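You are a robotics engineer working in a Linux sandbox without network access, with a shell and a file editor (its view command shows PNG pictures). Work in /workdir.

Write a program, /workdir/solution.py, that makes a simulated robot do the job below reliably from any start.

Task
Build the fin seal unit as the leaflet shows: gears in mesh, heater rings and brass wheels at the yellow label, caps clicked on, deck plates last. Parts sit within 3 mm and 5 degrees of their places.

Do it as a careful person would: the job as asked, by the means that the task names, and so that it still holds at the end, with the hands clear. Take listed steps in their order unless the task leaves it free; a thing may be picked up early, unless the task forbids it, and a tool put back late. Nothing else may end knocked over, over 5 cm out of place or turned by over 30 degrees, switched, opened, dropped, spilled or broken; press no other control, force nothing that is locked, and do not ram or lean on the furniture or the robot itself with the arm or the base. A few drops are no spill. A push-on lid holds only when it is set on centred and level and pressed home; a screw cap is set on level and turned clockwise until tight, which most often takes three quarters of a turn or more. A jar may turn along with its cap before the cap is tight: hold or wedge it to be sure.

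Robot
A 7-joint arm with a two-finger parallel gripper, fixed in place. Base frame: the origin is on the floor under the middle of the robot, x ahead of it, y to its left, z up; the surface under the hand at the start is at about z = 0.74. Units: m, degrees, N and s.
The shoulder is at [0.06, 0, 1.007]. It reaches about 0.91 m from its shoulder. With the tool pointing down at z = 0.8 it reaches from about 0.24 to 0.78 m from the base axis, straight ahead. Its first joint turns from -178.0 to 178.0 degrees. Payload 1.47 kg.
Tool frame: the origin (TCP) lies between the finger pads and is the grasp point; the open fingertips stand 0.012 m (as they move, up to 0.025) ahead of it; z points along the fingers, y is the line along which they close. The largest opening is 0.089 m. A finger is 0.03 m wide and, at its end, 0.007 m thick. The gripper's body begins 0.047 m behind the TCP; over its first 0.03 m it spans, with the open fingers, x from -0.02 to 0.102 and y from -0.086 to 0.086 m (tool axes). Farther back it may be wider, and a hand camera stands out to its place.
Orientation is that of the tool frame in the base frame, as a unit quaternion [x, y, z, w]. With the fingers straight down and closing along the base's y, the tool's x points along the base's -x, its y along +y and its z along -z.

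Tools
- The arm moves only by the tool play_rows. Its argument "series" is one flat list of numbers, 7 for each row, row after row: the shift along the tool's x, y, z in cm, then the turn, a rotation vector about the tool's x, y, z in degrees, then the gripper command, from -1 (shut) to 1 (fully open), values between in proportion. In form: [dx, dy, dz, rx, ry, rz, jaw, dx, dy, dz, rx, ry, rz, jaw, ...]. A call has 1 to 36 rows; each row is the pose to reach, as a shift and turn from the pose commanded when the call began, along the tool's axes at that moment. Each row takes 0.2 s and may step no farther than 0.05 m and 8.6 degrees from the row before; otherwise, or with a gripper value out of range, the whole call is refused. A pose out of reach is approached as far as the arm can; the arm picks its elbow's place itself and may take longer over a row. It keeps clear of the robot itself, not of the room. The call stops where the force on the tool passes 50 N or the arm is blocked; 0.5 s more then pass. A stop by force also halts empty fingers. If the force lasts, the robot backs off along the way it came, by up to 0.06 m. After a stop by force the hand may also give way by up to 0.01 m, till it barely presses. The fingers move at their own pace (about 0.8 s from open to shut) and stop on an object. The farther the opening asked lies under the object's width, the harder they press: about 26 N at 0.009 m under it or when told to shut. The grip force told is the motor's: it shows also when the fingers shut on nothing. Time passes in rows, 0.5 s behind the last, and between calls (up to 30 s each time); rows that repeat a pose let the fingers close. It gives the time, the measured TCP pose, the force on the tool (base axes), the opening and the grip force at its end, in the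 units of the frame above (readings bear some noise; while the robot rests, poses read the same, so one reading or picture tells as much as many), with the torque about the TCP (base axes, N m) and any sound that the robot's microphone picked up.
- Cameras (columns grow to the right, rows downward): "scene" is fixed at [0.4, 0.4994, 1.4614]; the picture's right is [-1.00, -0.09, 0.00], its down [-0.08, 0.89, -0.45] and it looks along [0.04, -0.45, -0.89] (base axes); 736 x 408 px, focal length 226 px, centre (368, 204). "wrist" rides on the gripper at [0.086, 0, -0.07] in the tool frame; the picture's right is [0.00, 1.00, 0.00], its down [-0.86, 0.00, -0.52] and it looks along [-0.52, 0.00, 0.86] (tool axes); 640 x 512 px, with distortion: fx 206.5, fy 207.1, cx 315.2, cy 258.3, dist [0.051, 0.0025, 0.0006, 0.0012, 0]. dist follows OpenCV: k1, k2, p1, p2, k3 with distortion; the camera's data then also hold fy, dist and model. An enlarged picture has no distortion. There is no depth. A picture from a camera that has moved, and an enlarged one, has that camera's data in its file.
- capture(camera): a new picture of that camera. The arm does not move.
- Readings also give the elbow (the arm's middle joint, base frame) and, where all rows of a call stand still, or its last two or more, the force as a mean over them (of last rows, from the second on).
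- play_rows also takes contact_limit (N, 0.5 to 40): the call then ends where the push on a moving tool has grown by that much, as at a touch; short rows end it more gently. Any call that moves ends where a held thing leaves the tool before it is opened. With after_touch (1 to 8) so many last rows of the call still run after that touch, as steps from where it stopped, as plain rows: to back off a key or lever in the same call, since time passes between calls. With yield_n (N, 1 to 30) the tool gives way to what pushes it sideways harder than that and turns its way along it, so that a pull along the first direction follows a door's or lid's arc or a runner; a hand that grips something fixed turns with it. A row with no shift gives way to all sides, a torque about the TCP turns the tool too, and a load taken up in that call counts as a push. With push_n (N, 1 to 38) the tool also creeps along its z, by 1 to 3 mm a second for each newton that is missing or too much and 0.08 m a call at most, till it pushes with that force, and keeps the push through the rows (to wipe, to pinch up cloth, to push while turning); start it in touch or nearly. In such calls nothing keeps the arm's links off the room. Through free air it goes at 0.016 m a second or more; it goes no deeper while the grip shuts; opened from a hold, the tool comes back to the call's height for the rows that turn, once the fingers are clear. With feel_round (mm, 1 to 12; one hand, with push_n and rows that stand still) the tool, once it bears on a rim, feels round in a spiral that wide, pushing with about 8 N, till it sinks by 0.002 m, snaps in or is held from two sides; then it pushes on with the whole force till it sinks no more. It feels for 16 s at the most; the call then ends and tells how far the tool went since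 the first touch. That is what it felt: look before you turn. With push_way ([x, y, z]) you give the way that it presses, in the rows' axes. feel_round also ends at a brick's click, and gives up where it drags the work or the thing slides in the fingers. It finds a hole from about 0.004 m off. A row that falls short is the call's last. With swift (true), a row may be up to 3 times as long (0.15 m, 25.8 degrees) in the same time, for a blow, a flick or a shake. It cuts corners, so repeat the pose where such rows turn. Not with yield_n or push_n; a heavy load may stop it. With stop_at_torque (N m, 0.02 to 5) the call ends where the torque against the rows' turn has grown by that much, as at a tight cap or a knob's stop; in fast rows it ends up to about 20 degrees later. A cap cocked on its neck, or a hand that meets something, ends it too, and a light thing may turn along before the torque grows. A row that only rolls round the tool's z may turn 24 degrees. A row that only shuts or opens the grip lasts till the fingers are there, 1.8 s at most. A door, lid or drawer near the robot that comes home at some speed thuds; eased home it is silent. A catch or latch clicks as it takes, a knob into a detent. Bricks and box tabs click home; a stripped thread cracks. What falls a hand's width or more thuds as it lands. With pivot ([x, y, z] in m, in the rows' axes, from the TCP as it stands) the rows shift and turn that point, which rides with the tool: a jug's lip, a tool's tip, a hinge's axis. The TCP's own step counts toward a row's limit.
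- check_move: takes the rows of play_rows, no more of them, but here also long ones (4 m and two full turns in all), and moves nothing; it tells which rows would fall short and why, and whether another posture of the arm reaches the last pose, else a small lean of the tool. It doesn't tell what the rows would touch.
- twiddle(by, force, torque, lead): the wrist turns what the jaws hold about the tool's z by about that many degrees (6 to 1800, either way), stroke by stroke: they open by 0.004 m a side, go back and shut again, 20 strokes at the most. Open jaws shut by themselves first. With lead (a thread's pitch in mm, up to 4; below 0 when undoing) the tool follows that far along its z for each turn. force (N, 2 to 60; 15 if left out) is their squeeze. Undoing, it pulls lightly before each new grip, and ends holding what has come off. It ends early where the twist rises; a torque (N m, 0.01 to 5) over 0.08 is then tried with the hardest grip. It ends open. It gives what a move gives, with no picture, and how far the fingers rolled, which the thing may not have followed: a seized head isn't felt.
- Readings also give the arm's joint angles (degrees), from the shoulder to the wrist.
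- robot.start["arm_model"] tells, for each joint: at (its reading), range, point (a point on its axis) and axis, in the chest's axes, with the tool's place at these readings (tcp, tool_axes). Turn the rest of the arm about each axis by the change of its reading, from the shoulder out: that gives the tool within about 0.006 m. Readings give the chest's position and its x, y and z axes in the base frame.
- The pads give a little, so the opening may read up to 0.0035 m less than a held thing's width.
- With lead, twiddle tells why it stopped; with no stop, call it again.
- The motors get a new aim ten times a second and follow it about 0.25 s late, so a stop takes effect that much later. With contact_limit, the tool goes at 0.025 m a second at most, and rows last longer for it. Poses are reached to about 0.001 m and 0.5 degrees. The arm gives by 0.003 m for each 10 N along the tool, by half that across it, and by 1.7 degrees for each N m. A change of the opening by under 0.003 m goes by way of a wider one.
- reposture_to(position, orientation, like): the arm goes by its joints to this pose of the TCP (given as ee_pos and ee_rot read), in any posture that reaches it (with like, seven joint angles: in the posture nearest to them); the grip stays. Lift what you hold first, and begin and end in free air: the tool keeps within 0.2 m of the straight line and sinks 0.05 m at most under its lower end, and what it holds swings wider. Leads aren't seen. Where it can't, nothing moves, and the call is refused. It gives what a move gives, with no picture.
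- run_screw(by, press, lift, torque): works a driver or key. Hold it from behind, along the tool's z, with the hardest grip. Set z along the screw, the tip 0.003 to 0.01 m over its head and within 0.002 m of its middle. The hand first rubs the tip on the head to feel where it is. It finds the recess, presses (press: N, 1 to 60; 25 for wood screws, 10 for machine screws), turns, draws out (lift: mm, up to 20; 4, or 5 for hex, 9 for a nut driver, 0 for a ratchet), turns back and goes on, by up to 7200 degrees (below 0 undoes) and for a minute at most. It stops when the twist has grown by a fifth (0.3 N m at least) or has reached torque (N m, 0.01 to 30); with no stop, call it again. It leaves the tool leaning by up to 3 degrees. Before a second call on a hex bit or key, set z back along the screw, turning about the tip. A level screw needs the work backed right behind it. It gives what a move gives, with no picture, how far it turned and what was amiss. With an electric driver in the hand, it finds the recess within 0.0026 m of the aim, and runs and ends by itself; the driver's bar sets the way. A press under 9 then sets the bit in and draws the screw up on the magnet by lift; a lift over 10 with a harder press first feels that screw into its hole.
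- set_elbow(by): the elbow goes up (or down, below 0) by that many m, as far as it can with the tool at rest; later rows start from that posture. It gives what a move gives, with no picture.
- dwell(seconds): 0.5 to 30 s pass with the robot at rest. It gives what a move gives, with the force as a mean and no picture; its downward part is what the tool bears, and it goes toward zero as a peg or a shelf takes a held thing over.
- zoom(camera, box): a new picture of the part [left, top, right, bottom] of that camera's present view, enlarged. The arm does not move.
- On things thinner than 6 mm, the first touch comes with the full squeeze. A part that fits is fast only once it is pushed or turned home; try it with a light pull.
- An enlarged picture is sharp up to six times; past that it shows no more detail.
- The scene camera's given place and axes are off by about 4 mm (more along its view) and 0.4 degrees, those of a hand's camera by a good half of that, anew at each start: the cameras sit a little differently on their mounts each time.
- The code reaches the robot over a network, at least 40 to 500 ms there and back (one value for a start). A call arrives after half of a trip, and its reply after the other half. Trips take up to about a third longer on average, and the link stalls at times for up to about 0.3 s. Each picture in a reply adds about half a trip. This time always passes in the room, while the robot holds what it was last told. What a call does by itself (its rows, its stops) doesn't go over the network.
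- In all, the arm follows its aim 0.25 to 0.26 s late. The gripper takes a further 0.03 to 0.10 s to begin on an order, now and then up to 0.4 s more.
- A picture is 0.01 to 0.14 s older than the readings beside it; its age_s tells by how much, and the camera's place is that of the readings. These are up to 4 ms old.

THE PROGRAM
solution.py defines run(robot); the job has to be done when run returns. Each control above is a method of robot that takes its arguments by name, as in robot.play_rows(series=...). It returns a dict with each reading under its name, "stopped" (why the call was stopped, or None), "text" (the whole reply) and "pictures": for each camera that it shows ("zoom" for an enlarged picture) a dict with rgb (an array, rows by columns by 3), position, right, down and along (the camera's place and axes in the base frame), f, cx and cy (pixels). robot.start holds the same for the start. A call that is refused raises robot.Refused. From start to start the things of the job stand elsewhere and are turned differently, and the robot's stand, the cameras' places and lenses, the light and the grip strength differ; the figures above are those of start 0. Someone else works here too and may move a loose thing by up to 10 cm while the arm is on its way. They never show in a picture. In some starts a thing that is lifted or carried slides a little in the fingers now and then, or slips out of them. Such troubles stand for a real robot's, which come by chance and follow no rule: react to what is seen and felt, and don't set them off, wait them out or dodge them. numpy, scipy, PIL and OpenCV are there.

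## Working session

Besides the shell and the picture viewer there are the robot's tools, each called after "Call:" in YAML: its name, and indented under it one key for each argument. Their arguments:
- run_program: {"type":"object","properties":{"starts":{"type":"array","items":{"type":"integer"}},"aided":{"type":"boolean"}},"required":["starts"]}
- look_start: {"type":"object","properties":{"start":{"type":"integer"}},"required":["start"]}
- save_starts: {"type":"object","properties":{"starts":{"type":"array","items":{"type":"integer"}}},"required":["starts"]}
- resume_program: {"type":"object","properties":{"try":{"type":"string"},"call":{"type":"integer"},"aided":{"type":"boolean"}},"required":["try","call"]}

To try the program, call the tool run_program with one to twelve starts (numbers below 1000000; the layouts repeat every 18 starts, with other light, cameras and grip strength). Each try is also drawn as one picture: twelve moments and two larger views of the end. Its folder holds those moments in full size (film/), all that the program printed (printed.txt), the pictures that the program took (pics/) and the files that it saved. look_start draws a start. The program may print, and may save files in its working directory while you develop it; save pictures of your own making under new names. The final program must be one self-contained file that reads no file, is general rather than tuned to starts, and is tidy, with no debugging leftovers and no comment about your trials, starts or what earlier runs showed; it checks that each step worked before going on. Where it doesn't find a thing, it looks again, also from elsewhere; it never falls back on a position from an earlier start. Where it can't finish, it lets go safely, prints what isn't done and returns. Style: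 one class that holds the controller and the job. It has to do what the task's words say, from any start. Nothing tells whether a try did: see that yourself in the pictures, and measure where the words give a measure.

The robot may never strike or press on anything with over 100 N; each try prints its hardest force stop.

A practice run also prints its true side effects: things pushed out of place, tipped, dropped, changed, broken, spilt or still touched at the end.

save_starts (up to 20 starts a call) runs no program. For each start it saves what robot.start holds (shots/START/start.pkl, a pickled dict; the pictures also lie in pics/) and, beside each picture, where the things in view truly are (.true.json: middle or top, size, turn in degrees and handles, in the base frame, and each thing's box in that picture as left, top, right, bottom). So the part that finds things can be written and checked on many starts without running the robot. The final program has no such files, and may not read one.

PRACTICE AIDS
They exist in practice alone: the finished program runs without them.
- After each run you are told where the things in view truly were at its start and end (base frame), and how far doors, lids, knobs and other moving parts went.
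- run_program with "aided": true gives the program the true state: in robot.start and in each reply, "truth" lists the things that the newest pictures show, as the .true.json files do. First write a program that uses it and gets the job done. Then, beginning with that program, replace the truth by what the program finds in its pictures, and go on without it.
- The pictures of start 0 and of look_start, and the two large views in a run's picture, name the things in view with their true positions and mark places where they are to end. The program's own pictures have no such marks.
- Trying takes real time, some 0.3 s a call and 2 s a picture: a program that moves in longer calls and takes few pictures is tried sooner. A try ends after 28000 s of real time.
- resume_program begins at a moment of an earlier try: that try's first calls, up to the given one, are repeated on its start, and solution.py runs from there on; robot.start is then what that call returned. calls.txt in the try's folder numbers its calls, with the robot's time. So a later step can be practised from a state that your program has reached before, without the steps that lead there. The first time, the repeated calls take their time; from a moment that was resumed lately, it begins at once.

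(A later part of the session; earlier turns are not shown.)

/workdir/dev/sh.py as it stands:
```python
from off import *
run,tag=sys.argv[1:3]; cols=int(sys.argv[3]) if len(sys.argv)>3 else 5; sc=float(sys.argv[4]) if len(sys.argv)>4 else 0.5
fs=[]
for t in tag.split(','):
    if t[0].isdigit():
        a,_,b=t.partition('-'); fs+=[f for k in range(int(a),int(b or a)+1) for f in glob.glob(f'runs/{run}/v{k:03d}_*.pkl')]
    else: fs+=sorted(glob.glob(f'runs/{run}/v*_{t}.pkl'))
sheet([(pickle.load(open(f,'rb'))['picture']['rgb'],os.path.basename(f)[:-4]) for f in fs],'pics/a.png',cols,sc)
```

Call:
run_program:
  starts: [45,40]

```text
start 45: the program ran to its end; ended at 785 s after 537 calls; force stops 0; side effects: none; picture: runs/011_start45/film.png
truly, at the start (base frame, m): fin seal base middle [0.729, -0.055, 0.783], turned -98.0 degrees; steel gear middle [0.542, 0.147, 0.749], turned 179.0 degrees; plain spacer middle [0.478, 0.352, 0.747], turned 166.0 degrees; green pulling wheel middle [0.483, -0.253, 0.746], turned -129.0 degrees; steel gear middle [0.515, 0.265, 0.749], turned -96.0 degrees; plain spacer middle [0.498, 0.205, 0.747], turned -50.0 degrees; green pulling wheel middle [0.606, -0.277, 0.746], turned -159.0 degrees; steel gear middle [0.644, 0.145, 0.749], turned 59.0 degrees; heater ring middle [0.515, -0.504, 0.747], turned 89.0 degrees; brass sealing wheel middle [0.485, -0.361, 0.746], turned 75.0 degrees; steel gear middle [0.641, 0.251, 0.749], turned -131.0 degrees; heater ring middle [0.665, -0.551, 0.747], turned -155.0 degrees; brass sealing wheel middle [0.608, -0.384, 0.746], turned -144.0 degrees; nylon idler gear middle [0.792, 0.164, 0.749], turned 81.0 degrees; deck plate middle [0.483, -0.042, 0.75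], turned -83.0 degrees; deck plate middle [0.579, -0.085, 0.75], turned -92.0 degrees
truly, at the end (base frame, m): fin seal base middle [0.729, -0.055, 0.783], turned -98.0 degrees; steel gear middle [0.698, -0.096, 0.766], turned 154.0 degrees; green pulling wheel middle [0.76, -0.014, 0.796], turned 138.0 degrees; steel gear middle [0.76, -0.014, 0.766], turned -125.0 degrees; green pulling wheel middle [0.71, -0.007, 0.796], turned -98.0 degrees; steel gear middle [0.747, -0.103, 0.766], turned 73.0 degrees; heater ring middle [0.747, -0.103, 0.783], turned -178.0 degrees; brass sealing wheel middle [0.698, -0.096, 0.796], turned 161.0 degrees; steel gear middle [0.711, -0.007, 0.766], turned -152.0 degrees; heater ring middle [0.698, -0.096, 0.783], turned -85.0 degrees; brass sealing wheel middle [0.747, -0.103, 0.796], turned -43.0 degrees; nylon idler gear middle [0.753, -0.059, 0.766], turned 59.0 degrees; deck plate middle [0.756, -0.059, 0.83], turned -98.0 degrees; deck plate middle [0.701, -0.051, 0.83], turned 82.0 degrees

start 40: the program ran to its end; ended at 1459 s after 798 calls; force stops 0; side effects: none; picture: runs/011_start40/film.png
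truly, at the start (base frame, m): fin seal base middle [0.614, -0.201, 0.783], turned -90.0 degrees; steel gear middle [0.416, -0.016, 0.749], turned -100.0 degrees; plain spacer middle [0.548, 0.283, 0.747], turned 107.0 degrees; green pulling wheel middle [0.376, -0.391, 0.746], turned -101.0 degrees; steel gear middle [0.441, 0.075, 0.749], turned 37.0 degrees; plain spacer middle [0.528, 0.239, 0.747], turned -118.0 degrees; green pulling wheel middle [0.546, -0.413, 0.746], turned -50.0 degrees; steel gear middle [0.549, -0.018, 0.749], turned -84.0 degrees; heater ring middle [0.504, -0.561, 0.747], turned 11.0 degrees; brass sealing wheel middle [0.458, -0.442, 0.746], turned -49.0 degrees; steel gear middle [0.553, 0.163, 0.749], turned 15.0 degrees; heater ring middle [0.487, -0.631, 0.747], turned 50.0 degrees; brass sealing wheel middle [0.585, -0.5, 0.746], turned 119.0 degrees; nylon idler gear middle [0.634, 0.057, 0.749], turned 95.0 degrees; deck plate middle [0.376, -0.195, 0.75], turned -90.0 degrees; deck plate middle [0.47, -0.191, 0.75], turned -84.0 degrees
truly, at the end (base frame, m): fin seal base middle [0.614, -0.201, 0.783], turned -90.0 degrees; steel gear middle [0.589, -0.156, 0.766], turned -55.0 degrees; green pulling wheel middle [0.639, -0.156, 0.796], turned -128.0 degrees; steel gear middle [0.639, -0.156, 0.766], turned 8.0 degrees; green pulling wheel middle [0.589, -0.155, 0.796], turned -51.0 degrees; steel gear middle [0.589, -0.246, 0.766], turned -91.0 degrees; brass sealing wheel middle [0.639, -0.245, 0.796], turned -67.0 degrees; steel gear middle [0.639, -0.246, 0.766], turned -45.0 degrees; brass sealing wheel middle [0.589, -0.246, 0.796], turned 112.0 degrees; nylon idler gear middle [0.639, -0.201, 0.766], turned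 89.0 degrees; deck plate middle [0.376, -0.195, 0.75], turned -90.0 degrees; deck plate middle [0.47, -0.191, 0.75], turned -84.0 degrees; shaft cap middle [0.589, -0.246, 0.81], turned -55.0 degrees; shaft cap middle [0.639, -0.246, 0.81], turned 175.0 degrees; shaft cap middle [0.542, -0.561, 0.751], turned -86.0 degrees; shaft cap middle [0.589, -0.156, 0.81], turned 143.0 degrees
steel gear: the steel gear is not where it was seen
cap: the cap slipped out of the fingers
cap: the cap is not where it was seen
cap: the cap is not where it was seen
cap: the cap is not where it was seen
cap: the cap is not where it was seen
cap: the cap is not where it was seen
cap: the cap is not where it was seen
cap: the cap is not where it was seen
cap: the cap is not where it was seen
cap: no cap was found
Stopped: the cap could not be fitted. Not fitted: cap, deck plate, deck plate
```

```bash
cd /workdir; grep -n "TROUBLE" runs/011_start40/log.txt | head -3; L=$(grep -n "slipped" runs/011_start40/log.txt | head -1 | cut -d: -f1); sed -n "$((L-32)),$((L+16))p" runs/011_start40/log.txt | cut -c1-260; echo; L=$(grep -n "TROUBLE" runs/011_start40/log.txt | head -1 | cut -d: -f1); sed -n "$((L-8)),$((L+8))p" runs/011_start40/log.txt | cut -c1-300; ls -l --time-style=full-iso runs/011_start4*/log.txt runs/011_start4*/v001*
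```

```text
44:[122s p26] TROUBLE the steel gear is not where it was seen
287:[699s p128] TROUBLE the cap slipped out of the fingers
294:[722s p132] TROUBLE the cap is not where it was seen
[661s p121] gripped 0.022 28.0 [0.7, 0.0, 0.1] [-0.01, -0.01, -0.04] [ 0.78 -0.25 -0.56]
[661s p122] place rating 7.36 40.741 0.628 [ 8.02 10.89 20.   20.   20.   20.  ] lean 0.003
[666s p123] base 0.566 [ 0.62 -0.21  0.  ] -0.008
[666s p123] place rating 7.507 40.741 0.628 [ 8.02 10.89 20.   20.   20.   20.  ] lean 0.003
[668s p124] hold 0.745 [-0.96  0.27  0.01] [-0.  0. -0.] w 0.022
[668s p124] hold 0.784 [-1.05  0.25  0.34] [0.   2.26 0.  ] w 0.022
[671s p124] over [ 0.01  0.38 -0.51] [-35.7, 39.1, 17.0, 84.1, -12.5, 58.7, -33.8]
[673s p124]    stopped: stopped in row 1: the force on the tool changed by as much as was asked; the commanded pose now lies on the row's line, as far along as the tool got heard None F [-1.1, 1.0, 0.4] [ 638.4 -246.   832. ] [-35.6, 39.9, 16.7, 84.5, -12.7, 5
[673s p124]   down [-0.51  0.51 -1.99] [-1.1, 1.0, 0.4] [0.0, 0.06, 0.0]
[674s p124]   press [45.68 24.98 92.3 ] [-4.3, 1.3, 7.4] False
[674s p124]    stopped: None heard snap F [-8.1, 1.8, 11.1] [ 638.3 -246.3  830.7] [-35.6, 40.1, 16.7, 84.5, -12.7, 57.4, -33.8]
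[674s p124]   press [45.88 24.78 91.3 ] [-8.1, 1.8, 11.1] True
[677s p125] == Slot(name='cap', xy=(-0.045, -0.025), z=0.063, turn=0)
[677s p125] grasp way [30. 40.] rating 0.321 r 0.723
[680s p126] sight [('cap', 0.82, 749, -521), ('cap', 0.94, 651, -420)]
[680s p126] grasp way [30. 40.] rating 0.353 r 0.725
[686s p127] measured cap 0.467 [ 650.93 -418.49  739.4 ] 0.0 moved [0.03 1.59 0.  ]
[691s p127] gripped 0.022 28.3 [0.1, 1.1, 0.4] [0.0, -0.02, -0.01] [ 0.4  -0.53 -0.93]
[699s p128]    stopped: stopped in row 3: the held thing left the tool; the commanded pose is now the measured one heard None F [0.0, -0.3, 0.3] [ 425.2 -539.1  819.2] [-93.1, 39.7, 39.6, 112.6, 26.5, 3.6, -68.3]
[699s p128] time_s: 698.6
ee_pos: [0.4252, -0.5391, 0.8192]
ee_rot: [0.917, -0.206, 0.334, 0.075]
wrist_force: [0.0, -0.3, 0.3]
moment: [0.01, -0.01, -0.02]
width: 0.0002
grasp_force: 22.4
joint angles: [-93.1, 39.7, 39.6, 112.6, 26.5, 3.6, -68.3]
elbow: [0.0806, -0.2187, 1.2047]
joints allow a turn about the tool's z of: [270.0, -180.0]
chest position: [-0.0001, -0.0001, 1.0069]
chest axes: [[1.0, 0.0, 0.0], [0.0, 1.0, 0.0], [0.0, 0.0, 1.0]]
stopped in row 3: the held thing left the tool; the commanded pose is now the measured one
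[699s p128] TROUBLE the cap slipped out of the fingers
[704s p129] sight [('cap', 0.62, 543, -561)]
[713s p130] sight [('cap', 0.97, 542, -560)]
[713s p130] grasp way [-30.  40.] rating 0.17 r 0.739
[718s p131] sight [('cap', 0.8, 541, -561)]
[718s p131] grasp way [-30.  40.] rating 0.353 r 0.739
[722s p132] measured cap 0.178 [ 543.51 -560.76  739.4 ] 0.0 moved [2.73 0.73 0.  ]
[722s p132] TROUBLE the cap is not where it was seen
[729s p133] sight [('cap', 0.6, 542, -562)]
[737s p134] sight [('cap', 0.91, 542, -560), ('cap', 0.98, 747, -520)]
[737s p134] grasp way [-20.  50.] rating -0.06 r 0.862
[742s p135] sight [('cap', 0.9, 749, -521)]
[742s p135] grasp way [-20.  50.] rating 0.153 r 0.864
[746s p136] measured cap 0.4 [ 747.65 -521.58  739.4 ] 0.0 moved [-1.74 -0.12  0.  ]
[753s p136] gripped 0.022 28.3 [0.2, -0.8, 0.1] [-0.03, 0.01, 0.0] [ 0.06 -0.99 -0.32]
[763s p137]    stopped: stopped in row 5: the force on the tool changed by as much as was asked; the commanded pose now lies on the row's line, as far along as the tool got heard None F [-0.3, 0.3, 0.2] [ 440.9 -525.3  769.1] [-43.1, 39.7, -11.5, 103.4, -125.9
[763s p137] put down [ 444.15 -537.16  738.67] [-43.1, 39.7, -11.5, 103.4, -125.9, 15.3, 147.3]

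[108s p23] over [ 0.09 -0.5   0.22] [-25.1, 36.9, 2.9, 84.4, -2.1, 58.4, 109.4]
[112s p23]    stopped: stopped in row 3: the force on the tool changed by as much as was asked; the commanded pose now lies on the row's line, as far along as the tool got heard None F [-1.4, -1.7, -0.6] [ 640.1 -244.3  793. ] [-24.5, 41.9, 2.1, 86.2, -1.9, 51.6, 109.3]
[112s p23]   down [-0.52 -0.45 -0.02] [-1.4, -1.7, -0.6] [0.03, 0.05, -0.03]
[114s p24] == Slot(name='steel gear', xy=(-0.045, -0.025), z=0.017, turn=0)
[114s p24] grasp way [-90.   0.] rating 7.595 r 0.356
[117s p25] sight [('steel', 0.98, 416, -15), ('steel', 0.99, 440, 76)]
[117s p25] grasp way [-90.   0.] rating 7.65 r 0.356
[122s p26] measured steel gear 0.057 [418.49 -19.3  739.4 ] 0.004 moved [ 2.75 -4.25  0.  ]
[122s p26] TROUBLE the steel gear is not where it was seen
[131s p27] sight [('steel', 0.99, 461, 5), ('steel', 0.99, 439, 77), ('idler', 0.49, 633, 59), ('brass', 0.4, 376, -97), ('deck ', 0.74, 468, -163), ('deck ', 0.73, 376, -191), ('deck ', 0.73, 376, -187), ('deck ', 0.73, 376, -183), ('deck ', 0.73, 376, -179), ('deck ', 0.73, 376, -175), ('deck ', 0
[139s p28] sight [('steel', 0.98, 462, 7), ('steel', 0.98, 440, 76), ('idler', 0.57, 633, 59)]
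[139s p28] grasp way [-140.    0.] rating 6.879 r 0.402
[143s p29] sight [('steel', 0.92, 463, 7), ('steel', 0.99, 440, 75), ('steel', 0.99, 439, 76), ('steel', 0.99, 440, 76)]
[143s p29] grasp way [-140.    0.] rating 7.15 r 0.404
[148s p30] measured steel gear 0.884 [461.95   5.77 739.4 ] 9.455 moved [-1.51 -1.07  0.  ]
[154s p30] gripped 0.022 27.9 [0.2, -0.3, 1.0] [0.02, 0.04, -0.02] [0.86 1.23 0.44]
[154s p31] place rating 3.175 -78.245 0.551 [20.   10.71  7.87  1.23 19.9  20.  ] lean 0.003
-rw-r--r-- 1 agent agent  39863 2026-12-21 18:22:54.208915211 +0000 runs/011_start40/log.txt
-rw-r--r-- 1 agent agent 983902 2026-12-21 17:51:58.312915211 +0000 runs/011_start40/v001_view_at.pkl
-rw-r--r-- 1 agent agent  26614 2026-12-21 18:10:39.816915211 +0000 runs/011_start45/log.txt
-rw-r--r-- 1 agent agent 983902 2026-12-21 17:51:56.644504542 +0000 runs/011_start45/v001_view_at.pkl
```

View /workdir/runs/011_start40/film.png

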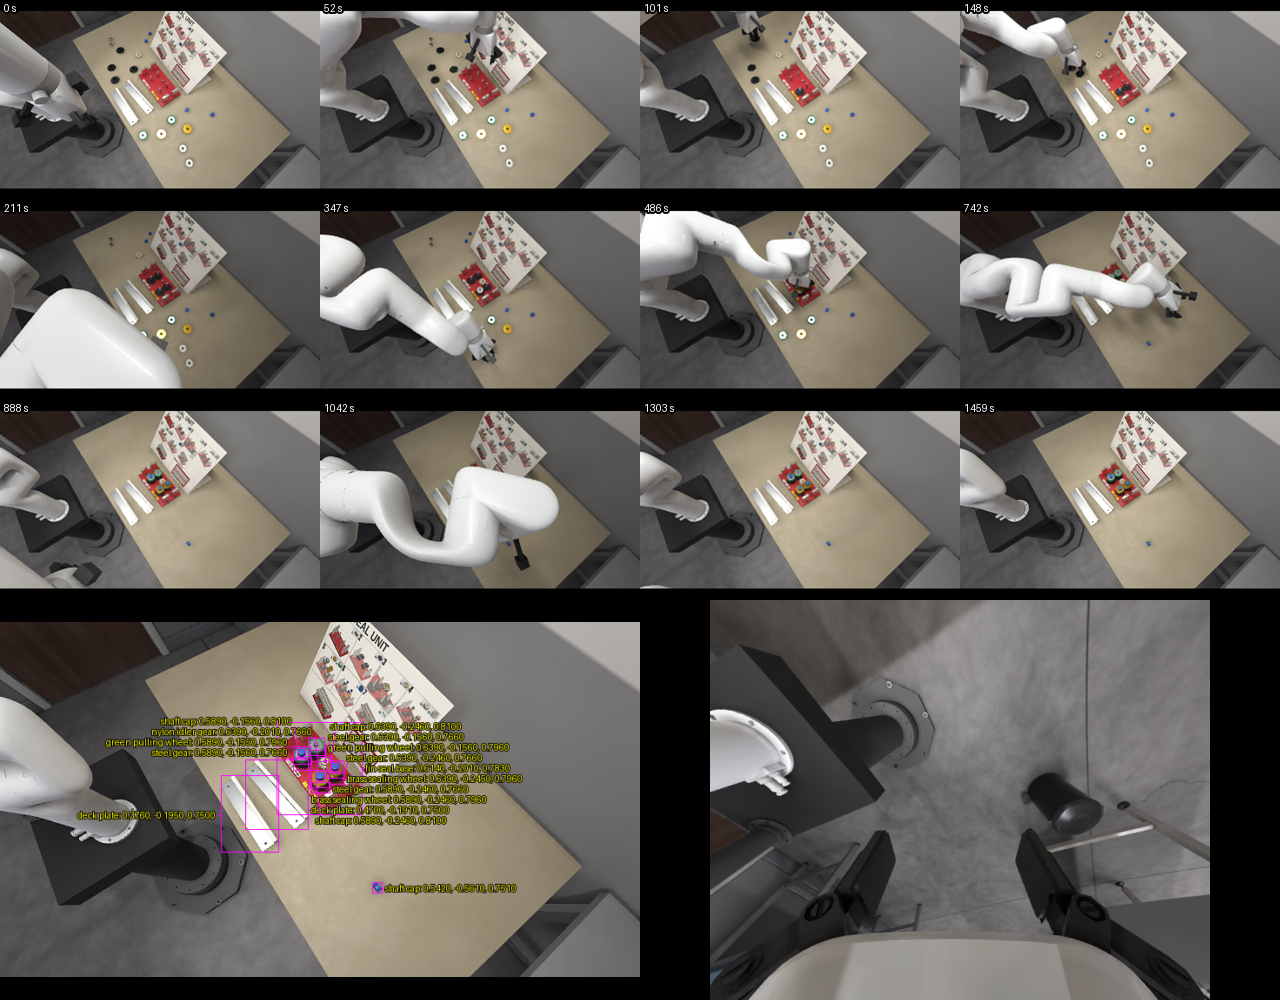

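```bash
cd /workdir; python3 dev/sh.py 011_start40 127-132,137,25,26 3 0.7; grep -n "" runs/011_start40/calls.txt | awk -F: '$1>440 && $1<480' | cut -c1-150 | head -40
```

```text
441:441 677.3 s zoom
442:442 680.4 s play_rows
443:443 680.5 s zoom
444:444 682.5 s play_rows
445:445 685.9 s play_rows
446:446 686.2 s zoom
447:447 687.8 s play_rows
448:448 689.4 s play_rows
449:449 690.6 s play_rows
450:450 690.8 s zoom
451:451 693.1 s play_rows
452:452 695.3 s play_rows
453:453 698.6 s play_rows
454:454 699.6 s play_rows
455:455 701.0 s play_rows
456:456 704.5 s play_rows
457:457 704.6 s zoom
458:458 711.4 s play_rows
459:459 712.9 s play_rows
460:460 713.0 s zoom
461:461 717.6 s play_rows
462:462 717.8 s zoom
463:463 719.0 s play_rows
464:464 722.4 s play_rows
465:465 722.5 s zoom
466:466 723.7 s play_rows
467:467 725.3 s play_rows
468:468 729.3 s play_rows
469:469 729.5 s zoom
470:470 735.3 s play_rows
471:471 736.9 s play_rows
472:472 737.0 s zoom
473:473 741.6 s play_rows
474:474 741.7 s zoom
475:475 743.0 s play_rows
476:476 746.5 s play_rows
477:477 746.7 s zoom
478:478 748.1 s play_rows
479:479 749.0 s play_rows
```

View /workdir/pics/a.png

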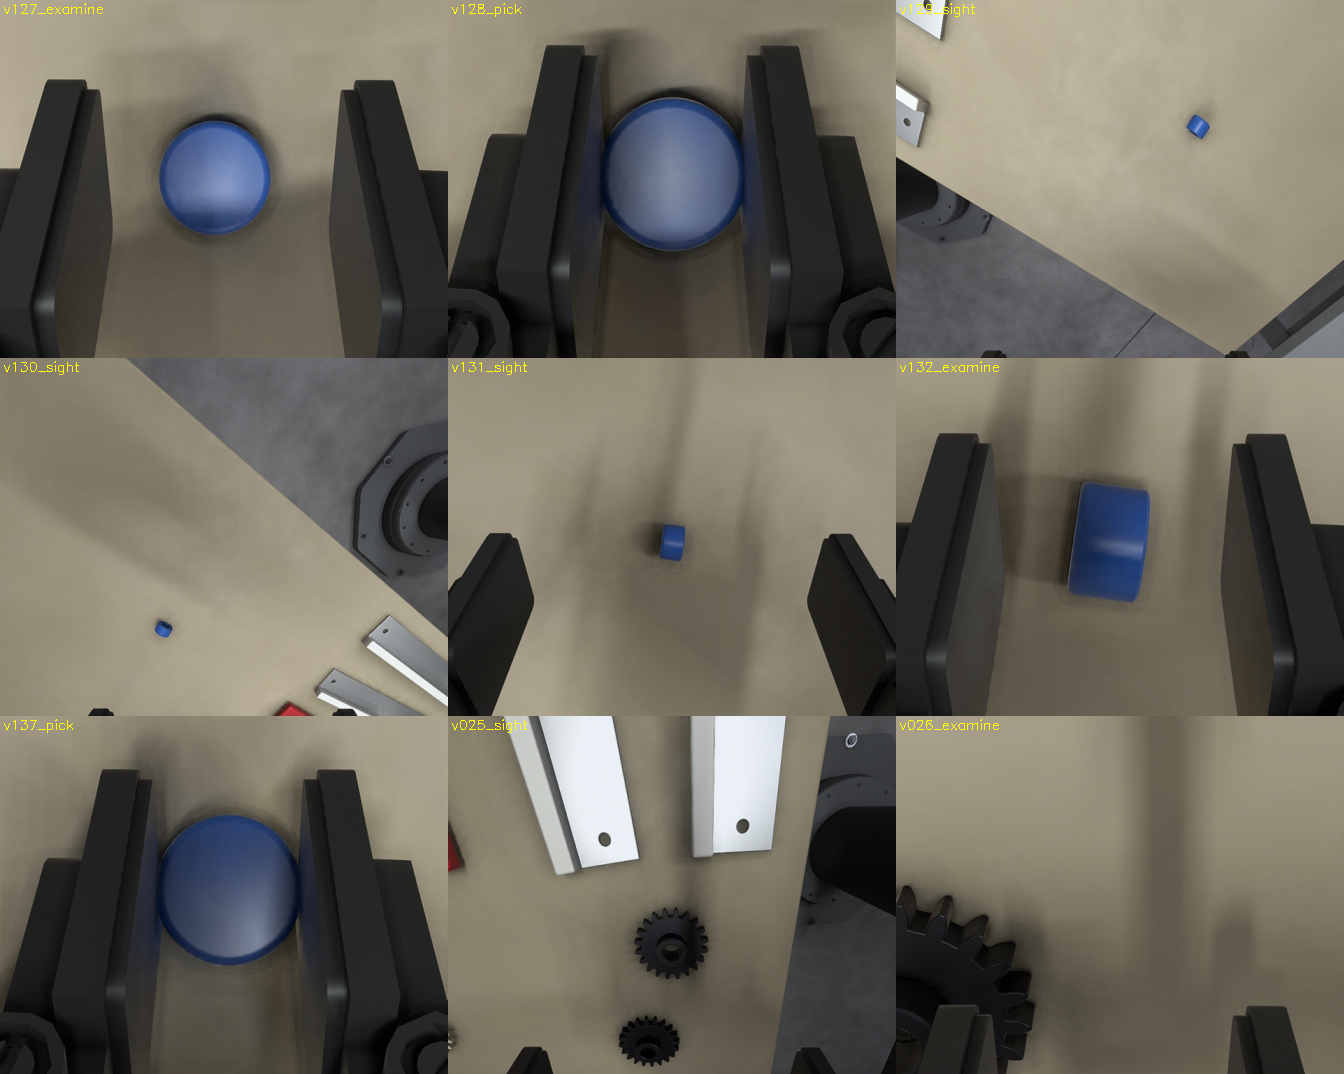

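Call:
run_program:
  starts: [36,38,39,41,42,43,47,48]

```text
start 36: the program ran to its end; ended at 848 s after 511 calls; force stops 0; side effects: none; picture: runs/012_start36/film.png
truly, at the start (base frame, m): fin seal base middle [0.611, 0.107, 0.783], turned 92.0 degrees; steel gear middle [0.435, 0.3, 0.749], turned -90.0 degrees; plain spacer middle [0.513, 0.64, 0.747], turned -48.0 degrees; green pulling wheel middle [0.509, -0.161, 0.746], turned 45.0 degrees; steel gear middle [0.36, 0.308, 0.749], turned 96.0 degrees; plain spacer middle [0.378, 0.385, 0.747], turned 127.0 degrees; green pulling wheel middle [0.484, -0.077, 0.746], turned 20.0 degrees; steel gear middle [0.552, 0.301, 0.749], turned 168.0 degrees; heater ring middle [0.531, -0.416, 0.747], turned 105.0 degrees; brass sealing wheel middle [0.401, -0.194, 0.746], turned 85.0 degrees; steel gear middle [0.537, 0.409, 0.749], turned -45.0 degrees; heater ring middle [0.601, -0.184, 0.747], turned 82.0 degrees; brass sealing wheel middle [0.603, -0.112, 0.746], turned 139.0 degrees; nylon idler gear middle [0.69, 0.287, 0.749], turned -78.0 degrees; deck plate middle [0.393, 0.115, 0.75], turned -81.0 degrees; deck plate middle [0.476, 0.1, 0.75], turned -90.0 degrees
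truly, at the end (base frame, m): fin seal base middle [0.611, 0.107, 0.783], turned 92.0 degrees; green pulling wheel middle [0.587, 0.061, 0.796], turned 152.0 degrees; steel gear middle [0.585, 0.151, 0.766], turned 65.0 degrees; green pulling wheel middle [0.637, 0.063, 0.796], turned 72.0 degrees; steel gear middle [0.587, 0.061, 0.766], turned 137.0 degrees; brass sealing wheel middle [0.635, 0.152, 0.796], turned 169.0 degrees; brass sealing wheel middle [0.585, 0.151, 0.796], turned -122.0 degrees; nylon idler gear middle [0.586, 0.106, 0.766], turned -89.0 degrees; deck plate middle [0.64, 0.108, 0.83], turned -88.0 degrees; deck plate middle [0.583, 0.106, 0.83], turned 92.0 degrees
steel gear: the steel gear slipped out of the fingers

start 38: the program ran to its end; ended at 1051 s after 534 calls; force stops 0; side effects: none; picture: runs/012_start38/film.png
truly, at the start (base frame, m): fin seal base middle [0.673, -0.122, 0.783], turned -99.0 degrees; steel gear middle [0.463, 0.053, 0.749], turned -109.0 degrees; plain spacer middle [0.413, 0.224, 0.747], turned -32.0 degrees; green pulling wheel middle [0.404, -0.341, 0.746], turned 179.0 degrees; steel gear middle [0.485, 0.196, 0.749], turned 28.0 degrees; plain spacer middle [0.439, 0.338, 0.747], turned 59.0 degrees; green pulling wheel middle [0.582, -0.314, 0.746], turned -16.0 degrees; steel gear middle [0.593, 0.07, 0.749], turned -51.0 degrees; heater ring middle [0.448, -0.496, 0.747], turned -88.0 degrees; brass sealing wheel middle [0.491, -0.34, 0.746], turned -89.0 degrees; steel gear middle [0.611, 0.229, 0.749], turned -44.0 degrees; heater ring middle [0.642, -0.476, 0.747], turned -78.0 degrees; brass sealing wheel middle [0.494, -0.418, 0.746], turned -129.0 degrees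; nylon idler gear middle [0.685, 0.073, 0.749], turned 140.0 degrees; deck plate middle [0.448, -0.159, 0.75], turned -91.0 degrees; deck plate middle [0.532, -0.131, 0.75], turned -93.0 degrees
truly, at the end (base frame, m): fin seal base middle [0.673, -0.122, 0.783], turned -99.0 degrees; steel gear middle [0.641, -0.163, 0.766], turned -135.0 degrees; green pulling wheel middle [0.704, -0.081, 0.796], turned -63.0 degrees; steel gear middle [0.691, -0.17, 0.766], turned -18.0 degrees; green pulling wheel middle [0.655, -0.074, 0.796], turned 1.0 degrees; steel gear middle [0.655, -0.074, 0.766], turned -45.0 degrees; heater ring middle [0.691, -0.17, 0.783], turned 5.0 degrees; brass sealing wheel middle [0.642, -0.162, 0.796], turned -115.0 degrees; steel gear middle [0.704, -0.081, 0.766], turned -72.0 degrees; heater ring middle [0.641, -0.162, 0.783], turned -9.0 degrees; brass sealing wheel middle [0.691, -0.17, 0.796], turned -3.0 degrees; nylon idler gear middle [0.698, -0.125, 0.766], turned 126.0 degrees; deck plate middle [0.701, -0.126, 0.83], turned -99.0 degrees; deck plate middle [0.646, -0.118, 0.83], turned 81.0 degrees
green wheel: the green wheel does not go home

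start 39: the program ran to its end; ended at 783 s after 551 calls; force stops 0; side effects: none; picture: runs/012_start39/film.png
truly, at the start (base frame, m): fin seal base middle [0.589, 0.306, 0.783], turned 125.0 degrees; steel gear middle [0.303, 0.313, 0.749], turned 68.0 degrees; green pulling wheel middle [0.615, 0.001, 0.746], turned 40.0 degrees; steel gear middle [0.2, 0.474, 0.749], turned 109.0 degrees; plain spacer middle [0.461, 0.407, 0.747], turned 61.0 degrees; green pulling wheel middle [0.648, 0.107, 0.746], turned -43.0 degrees; steel gear middle [0.373, 0.381, 0.749], turned -34.0 degrees; heater ring middle [0.731, -0.215, 0.747], turned -112.0 degrees; brass sealing wheel middle [0.681, -0.064, 0.746], turned 71.0 degrees; steel gear middle [0.306, 0.511, 0.749], turned 27.0 degrees; heater ring middle [0.789, -0.071, 0.747], turned -50.0 degrees; brass sealing wheel middle [0.708, 0.036, 0.746], turned 101.0 degrees; nylon idler gear middle [0.42, 0.45, 0.749], turned 26.0 degrees; deck plate middle [0.442, 0.093, 0.75], turned -45.0 degrees; deck plate middle [0.496, 0.147, 0.75], turned -41.0 degrees; shaft cap middle [0.531, 0.53, 0.747], turned -48.0 degrees
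truly, at the end (base frame, m): fin seal base middle [0.589, 0.306, 0.783], turned 125.0 degrees; green pulling wheel middle [0.594, 0.255, 0.796], turned -4.0 degrees; steel gear middle [0.543, 0.329, 0.766], turned 62.0 degrees; green pulling wheel middle [0.636, 0.284, 0.796], turned -62.0 degrees; steel gear middle [0.584, 0.357, 0.766], turned -17.0 degrees; brass sealing wheel middle [0.543, 0.329, 0.796], turned 47.0 degrees; steel gear middle [0.595, 0.255, 0.766], turned -10.0 degrees; brass sealing wheel middle [0.584, 0.357, 0.796], turned 82.0 degrees; nylon idler gear middle [0.569, 0.292, 0.766], turned 12.0 degrees; deck plate middle [0.566, 0.29, 0.83], turned 125.0 degrees; deck plate middle [0.612, 0.322, 0.83], turned -55.0 degrees
spacer: the spacer is not between the fingers
brass wheel: the brass wheel slipped out of the fingers

start 41: the program ran to its end; ended at 961 s after 604 calls; force stops 0; side effects: none; picture: runs/012_start41/film.png
truly, at the start (base frame, m): fin seal base middle [0.525, 0.428, 0.783], turned -54.0 degrees; steel gear middle [0.233, 0.409, 0.749], turned 81.0 degrees; plain spacer middle [0.164, 0.438, 0.747], turned -105.0 degrees; green pulling wheel middle [0.514, 0.168, 0.746], turned 51.0 degrees; steel gear middle [0.15, 0.517, 0.749], turned 43.0 degrees; plain spacer middle [0.105, 0.67, 0.747], turned -62.0 degrees; green pulling wheel middle [0.578, 0.226, 0.746], turned -40.0 degrees; steel gear middle [0.359, 0.549, 0.749], turned -16.0 degrees; heater ring middle [0.732, 0.047, 0.747], turned -7.0 degrees; brass sealing wheel middle [0.619, 0.1, 0.746], turned -80.0 degrees; steel gear middle [0.276, 0.498, 0.749], turned 173.0 degrees; heater ring middle [0.863, 0.11, 0.747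], turned 162.0 degrees; brass sealing wheel middle [0.689, 0.252, 0.746], turned -173.0 degrees; nylon idler gear middle [0.411, 0.657, 0.749], turned -172.0 degrees; deck plate middle [0.337, 0.27, 0.75], turned -44.0 degrees; deck plate middle [0.407, 0.337, 0.75], turned -45.0 degrees
truly, at the end (base frame, m): fin seal base middle [0.525, 0.428, 0.783], turned -54.0 degrees; steel gear middle [0.572, 0.406, 0.766], turned 65.0 degrees; green pulling wheel middle [0.518, 0.479, 0.796], turned 133.0 degrees; steel gear middle [0.532, 0.377, 0.766], turned 1.0 degrees; green pulling wheel middle [0.478, 0.449, 0.796], turned 18.0 degrees; steel gear middle [0.518, 0.479, 0.766], turned -23.0 degrees; heater ring middle [0.532, 0.377, 0.783], turned -118.0 degrees; brass sealing wheel middle [0.572, 0.407, 0.796], turned 41.0 degrees; steel gear middle [0.478, 0.449, 0.766], turned 143.0 degrees; brass sealing wheel middle [0.532, 0.377, 0.796], turned -106.0 degrees; nylon idler gear middle [0.545, 0.443, 0.766], turned 167.0 degrees; deck plate middle [0.548, 0.445, 0.83], turned -54.0 degrees; deck plate middle [0.503, 0.411, 0.83], turned 126.0 degrees; shaft cap middle [0.519, 0.479, 0.81], turned -7.0 degrees
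steel gear: the steel gear is not where it was seen
brass wheel: the brass wheel slipped out of the fingers
deck plate: the deck plate slipped out of the fingers

start 42: the program ran to its end; ended at 44 s after 19 calls; force stops 0; side effects: none; picture: runs/012_start42/film.png
truly, at the start (base frame, m): fin seal base middle [0.672, -0.03, 0.783], turned -74.0 degrees; steel gear middle [0.441, 0.176, 0.749], turned -161.0 degrees; plain spacer middle [0.677, 0.19, 0.747], turned 122.0 degrees; green pulling wheel middle [0.419, -0.327, 0.746], turned 174.0 degrees; steel gear middle [0.428, 0.294, 0.749], turned -125.0 degrees; plain spacer middle [0.62, 0.381, 0.747], turned 180.0 degrees; green pulling wheel middle [0.502, -0.27, 0.746], turned 154.0 degrees; steel gear middle [0.558, 0.154, 0.749], turned 0.0 degrees; heater ring middle [0.519, -0.435, 0.747], turned 82.0 degrees; brass sealing wheel middle [0.523, -0.357, 0.746], turned -107.0 degrees; steel gear middle [0.537, 0.279, 0.749], turned -87.0 degrees; heater ring middle [0.645, -0.499, 0.747], turned 125.0 degrees; brass sealing wheel middle [0.61, -0.367, 0.746], turned 10.0 degrees; nylon idler gear middle [0.757, 0.189, 0.749], turned -176.0 degrees; deck plate middle [0.433, -0.026, 0.75], turned -94.0 degrees; deck plate middle [0.521, -0.084, 0.75], turned -87.0 degrees
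truly, at the end (base frame, m): fin seal base middle [0.672, -0.03, 0.783], turned -74.0 degrees; steel gear middle [0.441, 0.176, 0.749], turned -161.0 degrees; plain spacer middle [0.677, 0.19, 0.747], turned 122.0 degrees; green pulling wheel middle [0.419, -0.327, 0.746], turned 174.0 degrees; steel gear middle [0.428, 0.294, 0.749], turned -125.0 degrees; plain spacer middle [0.62, 0.381, 0.747], turned 180.0 degrees; green pulling wheel middle [0.502, -0.27, 0.746], turned 154.0 degrees; steel gear middle [0.558, 0.154, 0.749], turned 0.0 degrees; heater ring middle [0.519, -0.435, 0.747], turned 82.0 degrees; brass sealing wheel middle [0.523, -0.357, 0.746], turned -107.0 degrees; steel gear middle [0.537, 0.279, 0.749], turned -87.0 degrees; heater ring middle [0.645, -0.499, 0.747], turned 125.0 degrees; brass sealing wheel middle [0.61, -0.367, 0.746], turned 10.0 degrees; nylon idler gear middle [0.757, 0.189, 0.749], turned -176.0 degrees; deck plate middle [0.433, -0.026, 0.75], turned -94.0 degrees; deck plate middle [0.521, -0.084, 0.75], turned -87.0 degrees
Stopped: it found no way there; nothing moved. Not fitted: steel gear, steel gear, steel gear, steel gear, idler, heater ring, heater ring, spacer, spacer, brass wheel, brass wheel, green wheel, green wheel, cap, cap, cap, cap, deck plate, deck plate

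start 43: the program ran to its end; ended at 801 s after 507 calls; force stops 0; side effects: none; picture: runs/012_start43/film.png
truly, at the start (base frame, m): fin seal base middle [0.446, 0.46, 0.783], turned 136.0 degrees; steel gear middle [0.152, 0.397, 0.749], turned -93.0 degrees; plain spacer middle [0.056, 0.525, 0.747], turned 32.0 degrees; green pulling wheel middle [0.478, 0.153, 0.746], turned 54.0 degrees; steel gear middle [0.138, 0.523, 0.749], turned -133.0 degrees; plain spacer middle [0.009, 0.494, 0.747], turned -139.0 degrees; green pulling wheel middle [0.55, 0.279, 0.746], turned -37.0 degrees; steel gear middle [0.25, 0.529, 0.749], turned 160.0 degrees; heater ring middle [0.751, 0.021, 0.747], turned 136.0 degrees; brass sealing wheel middle [0.525, 0.09, 0.746], turned 54.0 degrees; steel gear middle [0.2, 0.598, 0.749], turned 36.0 degrees; heater ring middle [0.665, 0.219, 0.747], turned 112.0 degrees; brass sealing wheel middle [0.589, 0.168, 0.746], turned -34.0 degrees; nylon idler gear middle [0.309, 0.597, 0.749], turned -46.0 degrees; deck plate middle [0.268, 0.257, 0.75], turned -44.0 degrees; deck plate middle [0.354, 0.312, 0.75], turned -47.0 degrees
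truly, at the end (base frame, m): fin seal base middle [0.446, 0.46, 0.783], turned 136.0 degrees; green pulling wheel middle [0.496, 0.447, 0.796], turned 117.0 degrees; steel gear middle [0.396, 0.473, 0.766], turned -160.0 degrees; green pulling wheel middle [0.461, 0.411, 0.796], turned 84.0 degrees; heater ring middle [0.396, 0.473, 0.783], turned -127.0 degrees; brass sealing wheel middle [0.431, 0.509, 0.796], turned 136.0 degrees; steel gear middle [0.461, 0.411, 0.766], turned 1.0 degrees; brass sealing wheel middle [0.396, 0.473, 0.796], turned 70.0 degrees; nylon idler gear middle [0.428, 0.442, 0.766], turned -66.0 degrees; deck plate middle [0.427, 0.44, 0.83], turned 136.0 degrees; deck plate middle [0.465, 0.48, 0.83], turned -44.0 degrees
green wheel: the green wheel slipped out of the fingers

start 47: the program ran to its end; ended at 355 s after 218 calls; force stops 0; side effects: none; picture: runs/012_start47/film.png
truly, at the start (base frame, m): fin seal base middle [0.622, -0.109, 0.783], turned -92.0 degrees; steel gear middle [0.382, 0.099, 0.749], turned -28.0 degrees; plain spacer middle [0.422, 0.239, 0.747], turned 28.0 degrees; green pulling wheel middle [0.461, -0.291, 0.746], turned -19.0 degrees; steel gear middle [0.335, 0.218, 0.749], turned -50.0 degrees; plain spacer middle [0.766, 0.226, 0.747], turned -6.0 degrees; green pulling wheel middle [0.531, -0.288, 0.746], turned -92.0 degrees; steel gear middle [0.557, 0.077, 0.749], turned -79.0 degrees; heater ring middle [0.421, -0.524, 0.747], turned -89.0 degrees; brass sealing wheel middle [0.375, -0.346, 0.746], turned -39.0 degrees; steel gear middle [0.557, 0.182, 0.749], turned -72.0 degrees; heater ring middle [0.549, -0.472, 0.747], turned 81.0 degrees; brass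 sealing wheel middle [0.466, -0.376, 0.746], turned 49.0 degrees; nylon idler gear middle [0.709, 0.147, 0.749], turned -155.0 degrees; deck plate middle [0.399, -0.114, 0.75], turned -91.0 degrees; deck plate middle [0.475, -0.081, 0.75], turned -88.0 degrees
truly, at the end (base frame, m): fin seal base middle [0.622, -0.109, 0.783], turned -92.0 degrees; steel gear middle [0.645, -0.155, 0.766], turned -65.0 degrees; green pulling wheel middle [0.461, -0.291, 0.746], turned -19.0 degrees; steel gear middle [0.599, -0.063, 0.766], turned -74.0 degrees; green pulling wheel middle [0.531, -0.288, 0.746], turned -92.0 degrees; steel gear middle [0.648, -0.065, 0.766], turned -82.0 degrees; heater ring middle [0.421, -0.524, 0.747], turned -89.0 degrees; brass sealing wheel middle [0.375, -0.346, 0.746], turned -39.0 degrees; steel gear middle [0.595, -0.153, 0.766], turned -111.0 degrees; heater ring middle [0.549, -0.472, 0.747], turned 81.0 degrees; brass sealing wheel middle [0.466, -0.376, 0.746], turned 49.0 degrees; nylon idler gear middle [0.647, -0.11, 0.766], turned -160.0 degrees; deck plate middle [0.399, -0.114, 0.75], turned -91.0 degrees; deck plate middle [0.475, -0.081, 0.75], turned -88.0 degrees; shaft cap middle [0.661, -0.32, 0.747], turned -73.0 degrees; shaft cap middle [0.684, -0.39, 0.747], turned 7.0 degrees
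steel gear: the steel gear slipped out of the fingers
steel gear: the steel gear is not where it was seen
heater ring: the heater ring is not between the fingers
heater ring: the heater ring is not where it was seen
heater ring: the heater ring is not between the fingers
heater ring: the heater ring is not where it was seen
Stopped: the heater ring could not be fitted. Not fitted: heater ring, heater ring, spacer, spacer, brass wheel, brass wheel, green wheel, green wheel, cap, cap, cap, cap, deck plate, deck plate

start 48: the program ran to its end; ended at 768 s after 533 calls; force stops 0; side effects: none; picture: runs/012_start48/film.png
truly, at the start (base frame, m): fin seal base middle [0.699, -0.207, 0.783], turned 88.0 degrees; steel gear middle [0.464, 0.052, 0.749], turned -38.0 degrees; plain spacer middle [0.69, 0.171, 0.747], turned -162.0 degrees; green pulling wheel middle [0.432, -0.337, 0.746], turned -16.0 degrees; steel gear middle [0.462, 0.207, 0.749], turned 108.0 degrees; plain spacer middle [0.51, 0.313, 0.747], turned 116.0 degrees; green pulling wheel middle [0.58, -0.35, 0.746], turned -90.0 degrees; steel gear middle [0.693, -0.014, 0.749], turned -157.0 degrees; heater ring middle [0.521, -0.61, 0.747], turned 143.0 degrees; brass sealing wheel middle [0.503, -0.471, 0.746], turned -157.0 degrees; steel gear middle [0.581, 0.09, 0.749], turned -92.0 degrees; heater ring middle [0.573, -0.419, 0.747], turned 72.0 degrees; brass sealing wheel middle [0.507, -0.332, 0.746], turned -82.0 degrees; nylon idler gear middle [0.653, 0.111, 0.749], turned -103.0 degrees; deck plate middle [0.427, -0.148, 0.75], turned -88.0 degrees; deck plate middle [0.54, -0.157, 0.75], turned -97.0 degrees
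truly, at the end (base frame, m): fin seal base middle [0.699, -0.207, 0.783], turned 88.0 degrees; green pulling wheel middle [0.722, -0.253, 0.796], turned -16.0 degrees; steel gear middle [0.675, -0.162, 0.766], turned 79.0 degrees; green pulling wheel middle [0.672, -0.251, 0.796], turned -145.0 degrees; steel gear middle [0.672, -0.251, 0.766], turned -119.0 degrees; heater ring middle [0.675, -0.162, 0.783], turned -116.0 degrees; brass sealing wheel middle [0.675, -0.162, 0.796], turned 180.0 degrees; brass sealing wheel middle [0.725, -0.163, 0.796], turned -105.0 degrees; nylon idler gear middle [0.674, -0.207, 0.766], turned -137.0 degrees; deck plate middle [0.671, -0.207, 0.83], turned 88.0 degrees; deck plate middle [0.726, -0.208, 0.83], turned -92.0 degrees
steel gear: the steel gear slipped out of the fingers
idler: the idler is not where it was seen
```

```bash
awk 'NR%6==1' /tmp/mon.txt | tail -20
```

```text
18:26:46 358 3629 0.22 1
18:32:46 1389 2598 0.65 29
18:38:47 1056 2930 0.54 25
18:44:47 1170 2816 0.40 25
18:50:47 658 3328 0.13 9
```

```bash
cd /workdir; cat > dev/tr.sh <<'EOF'
#!/bin/bash
# usage: tr.sh runglob before after
for r in runs/$1; do echo "#### $r"; grep -vE "^(time_s|ee_|wrist_|moment|width|grasp_f|joint|elbow|chest|stopped in|heard)|time_s|place rating|grasp way" $r/log.txt | sed -e 's/stopped in row/row/; s/the force on the tool changed.*tool got/touch/; s/; the commanded pose is now the measured one//' | grep -B${2:-3} -A${3:-3} TROUBLE | cut -c1-${4:-170}; done
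EOF
chmod +x dev/tr.sh; dev/tr.sh '012_start3[69]' 3 4; dev/tr.sh '012_start4[138]' 3 4
```

```text
#### runs/012_start36
[176s p31] sight [('steel', 0.94, 552, 299), ('cap', 0.99, 635, 354), ('cap', 0.89, 609, 408)]
[182s p32] measured steel gear 0.816 [552.1  300.97 738.86] 5.229 moved [0.18 1.5  0.  ]
[189s p32] gripped 0.022 28.1 [1.1, -0.6, 0.3] [-0.05, 0.01, -0.02] [-0.18  1.41 -0.52]
[191s p33] TROUBLE the steel gear slipped out of the fingers
[194s p34] sight [('steel', 0.99, 537, 296), ('idler', 0.7, 691, 287), ('space', 0.48, 693, 284), ('space', 0.98, 377, 386), ('brass', 0.45, 375, 213), ('cap', 0.98, 636,
[203s p35] sight [('steel', 1.0, 537, 297), ('idler', 0.86, 691, 286), ('space', 0.5, 692, 287), ('space', 1.0, 376, 387), ('brass', 0.44, 376, 212), ('cap', 0.99, 635, 3
[212s p36] sight [('steel', 0.98, 538, 295), ('cap', 0.99, 635, 354), ('cap', 0.56, 609, 407)]
[218s p37] measured steel gear 0.81 [537.95 295.58 738.86] 9.786 moved [-0.21  1.07  0.  ]
#### runs/012_start39
[291s p58] sight [('space', 0.99, 158, 572)]
[295s p59] measured spacer 0.851 [159.57 571.24 739.47] 0.0 moved [ 1.52 -0.56  0.  ]
[299s p59] gripped 0.0 23.2 [0.5, 0.5, 0.5] [0.0, 0.0, -0.04] [-0.17 -0.21 -0.24]
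[299s p59] TROUBLE the spacer is not between the fingers
[308s p60] sight [('space', 1.0, 152, 638)]
[315s p61] sight [('space', 0.99, 150, 638)]
[318s p62] sight [('space', 0.99, 150, 638), ('space', 0.97, 151, 638)]
[323s p63] measured spacer 0.862 [150.63 638.21 739.47] 0.0 moved [ 0.57 -0.06  0.  ]
--
[436s p88] measured brass wheel 0.895 [681.1  -63.67 739.47] 0.0 moved [-0.52  0.87  0.  ]
[442s p88] gripped 0.049 28.0 [-1.1, 0.2, 1.9] [0.05, -0.02, 0.03] [-0.42 -0.75  1.46]
[444s p89]    stopped: row 5: the held thing left the tool heard None F [-0.4, 0.1, -0.2] [681.2 -62.9 880.7] [-10.5, 34.7, 6.4, 83.2, -4.1, 62.4, 92.9]
[444s p89] TROUBLE the brass wheel slipped out of the fingers
[451s p90] sight [('brass', 1.0, 686, -62), ('brass', 0.56, 613, 0), ('brass', 0.56, 615, 0), ('brass', 0.57, 613, 1), ('brass', 0.58, 615, 1), ('brass', 0.56, 616, 1), (
[459s p91] sight [('brass', 1.0, 686, -61), ('brass', 0.56, 613, 1), ('brass', 0.56, 615, 1), ('brass', 0.56, 616, 1), ('brass', 0.57, 613, 3), ('brass', 0.57, 615, 3), (
[467s p92] sight [('brass', 1.0, 686, -62), ('brass', 0.57, 613, 0), ('brass', 0.57, 614, 0), ('brass', 0.55, 612, 1), ('brass', 0.57, 613, 1), ('brass', 0.58, 614, 1), (
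[471s p93] measured brass wheel 0.903 [686.39 -62.28 739.47] 0.0 moved [ 0.19 -0.3   0.  ]
#### runs/012_start41
[89s p18] == Slot(name='steel gear', xy=(0.045, 0.025), z=0.017, turn=9)
[96s p19] sight [('steel', 0.93, 275, 496), ('steel', 0.92, 360, 548), ('cap', 0.9, 269, 605)]
[100s p20] measured steel gear 0.0 [364.35 550.7  738.97] 0.0 moved [4. 3. 0.]
[100s p20] TROUBLE the steel gear is not where it was seen
[105s p21] sight [('steel', 0.98, 233, 407), ('steel', 0.94, 276, 499), ('steel', 0.98, 359, 612), ('steel', 1.0, 360, 612), ('idler', 0.79, 412, 658), ('space', 0.99, 16
[112s p22] sight [('steel', 0.98, 231, 408), ('steel', 0.96, 274, 497), ('steel', 0.97, 357, 613), ('idler', 0.75, 411, 658), ('space', 1.0, 161, 438), ('space', 0.56, 41
[115s p23] sight [('steel', 0.94, 231, 409), ('steel', 0.98, 276, 498), ('space', 0.99, 161, 439)]
[120s p24] measured steel gear 0.812 [232.51 409.06 738.97] 9.121 moved [ 1.43 -0.31  0.  ]
--
[508s p92] measured brass wheel 0.952 [619.34  99.52 738.97] 0.0 moved [ 0.62 -0.68  0.  ]
[514s p92] gripped 0.049 20.9 [-0.4, 0.0, 2.9] [-0.03, -0.08, 0.0] [-0.11 -0.38  1.06]
[518s p93]    stopped: row 9: the held thing left the tool heard thud F [-1.4, 2.4, -0.5] [578.7 284.9 879.3] [11.2, 29.7, 21.3, 93.6, -11.7, 59.0, -117.1]
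[518s p93] TROUBLE the brass wheel slipped out of the fingers
[521s p94] sight [('brass', 0.57, 512, 165), ('brass', 0.57, 514, 165), ('brass', 0.56, 515, 165), ('brass', 0.55, 511, 167), ('brass', 0.58, 512, 167), ('brass', 0.58, 5
[528s p95] sight [('brass', 0.56, 512, 166), ('brass', 0.56, 513, 166), ('brass', 0.56, 511, 167), ('brass', 0.57, 512, 167), ('brass', 0.57, 513, 167), ('brass', 0.56, 5
[533s p96] sight [('brass', 1.0, 613, 175), ('brass', 1.0, 690, 252), ('cap', 0.99, 754, 281), ('cap', 0.99, 709, 338)]
[539s p97] measured brass wheel 0.78 [688.98 251.95 738.97] 0.0 moved [-1.08  0.04  0.  ]
--
[870s p161] measured deck plate 0.913 [407.46 336.86 738.97] -44.908 moved [ 3.46 -3.14  0.  ]
[876s p162] measured deck plate 0.915 [407.48 336.91 738.97] -44.949 moved [0.01 0.06 0.  ]
[882s p162] gripped 0.012 20.5 [0.7, -0.7, -0.9] [0.07, 0.06, 0.04] [0.54 0.24 0.11]
[884s p163] TROUBLE the deck plate slipped out of the fingers
[887s p164] sight [('deck ', 0.88, 417, 346)]
[895s p165] sight [('deck ', 0.86, 417, 346)]
[899s p166] sight [('steel', 0.53, 343, 407), ('deck ', 0.83, 421, 346)]
[899s p167] measured deck plate 0.878 [417.86 344.95 738.97] -43.342 moved [-2.94 -0.65  0.  ]
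#### runs/012_start43
[476s p86] measured green wheel 0.427 [477.59 153.07 738.62] 0.0 moved [0.41 0.24 0.  ]
[482s p86] gripped 0.049 25.5 [0.9, -0.2, -0.4] [0.01, -0.01, 0.0] [-0.47  0.04  0.7 ]
[486s p87]    stopped: row 7: the held thing left the tool heard thud F [-3.0, 1.7, -0.8] [506.  313.1 875.2] [-4.2, 27.0, 44.6, 105.6, -21.5, 57.0, -52.3]
[486s p87] TROUBLE the green wheel slipped out of the fingers
[489s p88] sight [('brass', 0.47, 490, 173), ('brass', 0.44, 337, 189), ('brass', 0.53, 550, 278), ('brass', 0.54, 550, 279), ('green', 0.92, 490, 176), ('green', 0.96, 5
[497s p89] sight [('brass', 0.56, 488, 177), ('brass', 0.57, 489, 177), ('brass', 0.56, 491, 177), ('brass', 0.57, 488, 178), ('brass', 0.58, 489, 178), ('brass', 0.57, 4
[501s p90] sight [('brass', 0.52, 490, 181), ('green', 0.94, 489, 178)]
[506s p91] measured green wheel 0.378 [489.73 177.9  738.62] 0.0 moved [ 0.51 -0.48  0.  ]
#### runs/012_start48
[171s p36] measured steel gear 0.797 [693.33 -14.82 738.97] 5.789 moved [-0.09  1.06  0.  ]
[176s p36] gripped 0.02 28.2 [-0.5, 0.7, 0.0] [-0.03, 0.02, -0.01] [-0.12 -0.07  0.77]
[178s p37]    stopped: row 5: the held thing left the tool heard None F [0.4, 0.0, -0.5] [693.5 -14.4 881.1] [-19.9, 39.2, 26.3, 79.6, -18.1, 65.2, -79.4]
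[178s p37] TROUBLE the steel gear slipped out of the fingers
[180s p38] sight [('steel', 1.0, 699, -17), ('idler', 0.8, 653, 112), ('space', 0.54, 652, 112), ('cap', 0.99, 765, 110)]
[188s p39] sight [('steel', 0.99, 699, -16), ('steel', 1.0, 699, -14), ('idler', 0.61, 652, 111), ('space', 0.99, 688, 172), ('cap', 0.98, 764, 108)]
[194s p40] sight [('steel', 0.94, 697, -17)]
[199s p41] measured steel gear 0.783 [698.15 -16.29 738.97] 3.343 moved [1.48 1.01 0.  ]
--
[221s p45] == Slot(name='idler', xy=(0.0, 0.025), z=0.017, turn=0)
[224s p46] sight [('idler', 0.5, 652, 109), ('heate', 0.4, 691, 170), ('heate', 0.4, 691, 171), ('space', 0.98, 691, 170), ('space', 0.98, 691, 171), ('cap', 0.52, 762, 1
[229s p47] measured idler 0.0 [654.06 104.46 738.97] 12.5 moved [ 2.  -4.5  0. ]
[229s p47] TROUBLE the idler is not where it was seen
[233s p48] sight [('idler', 0.86, 642, 204), ('heate', 0.41, 690, 170), ('heate', 0.4, 690, 171), ('space', 0.99, 690, 170), ('space', 0.65, 642, 205), ('cap', 0.99, 765,
[241s p49] sight [('idler', 0.69, 643, 206), ('heate', 0.43, 690, 172), ('heate', 0.41, 691, 172), ('heate', 0.4, 690, 173), ('space', 1.0, 690, 172), ('space', 0.57, 642
[245s p50] sight [('idler', 0.62, 642, 204), ('space', 0.98, 689, 172), ('space', 0.66, 642, 207), ('cap', 1.0, 691, 259)]
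[250s p51] measured idler 0.714 [642.78 204.7  738.97] 4.185 moved [0.69 0.68 0.  ]
```

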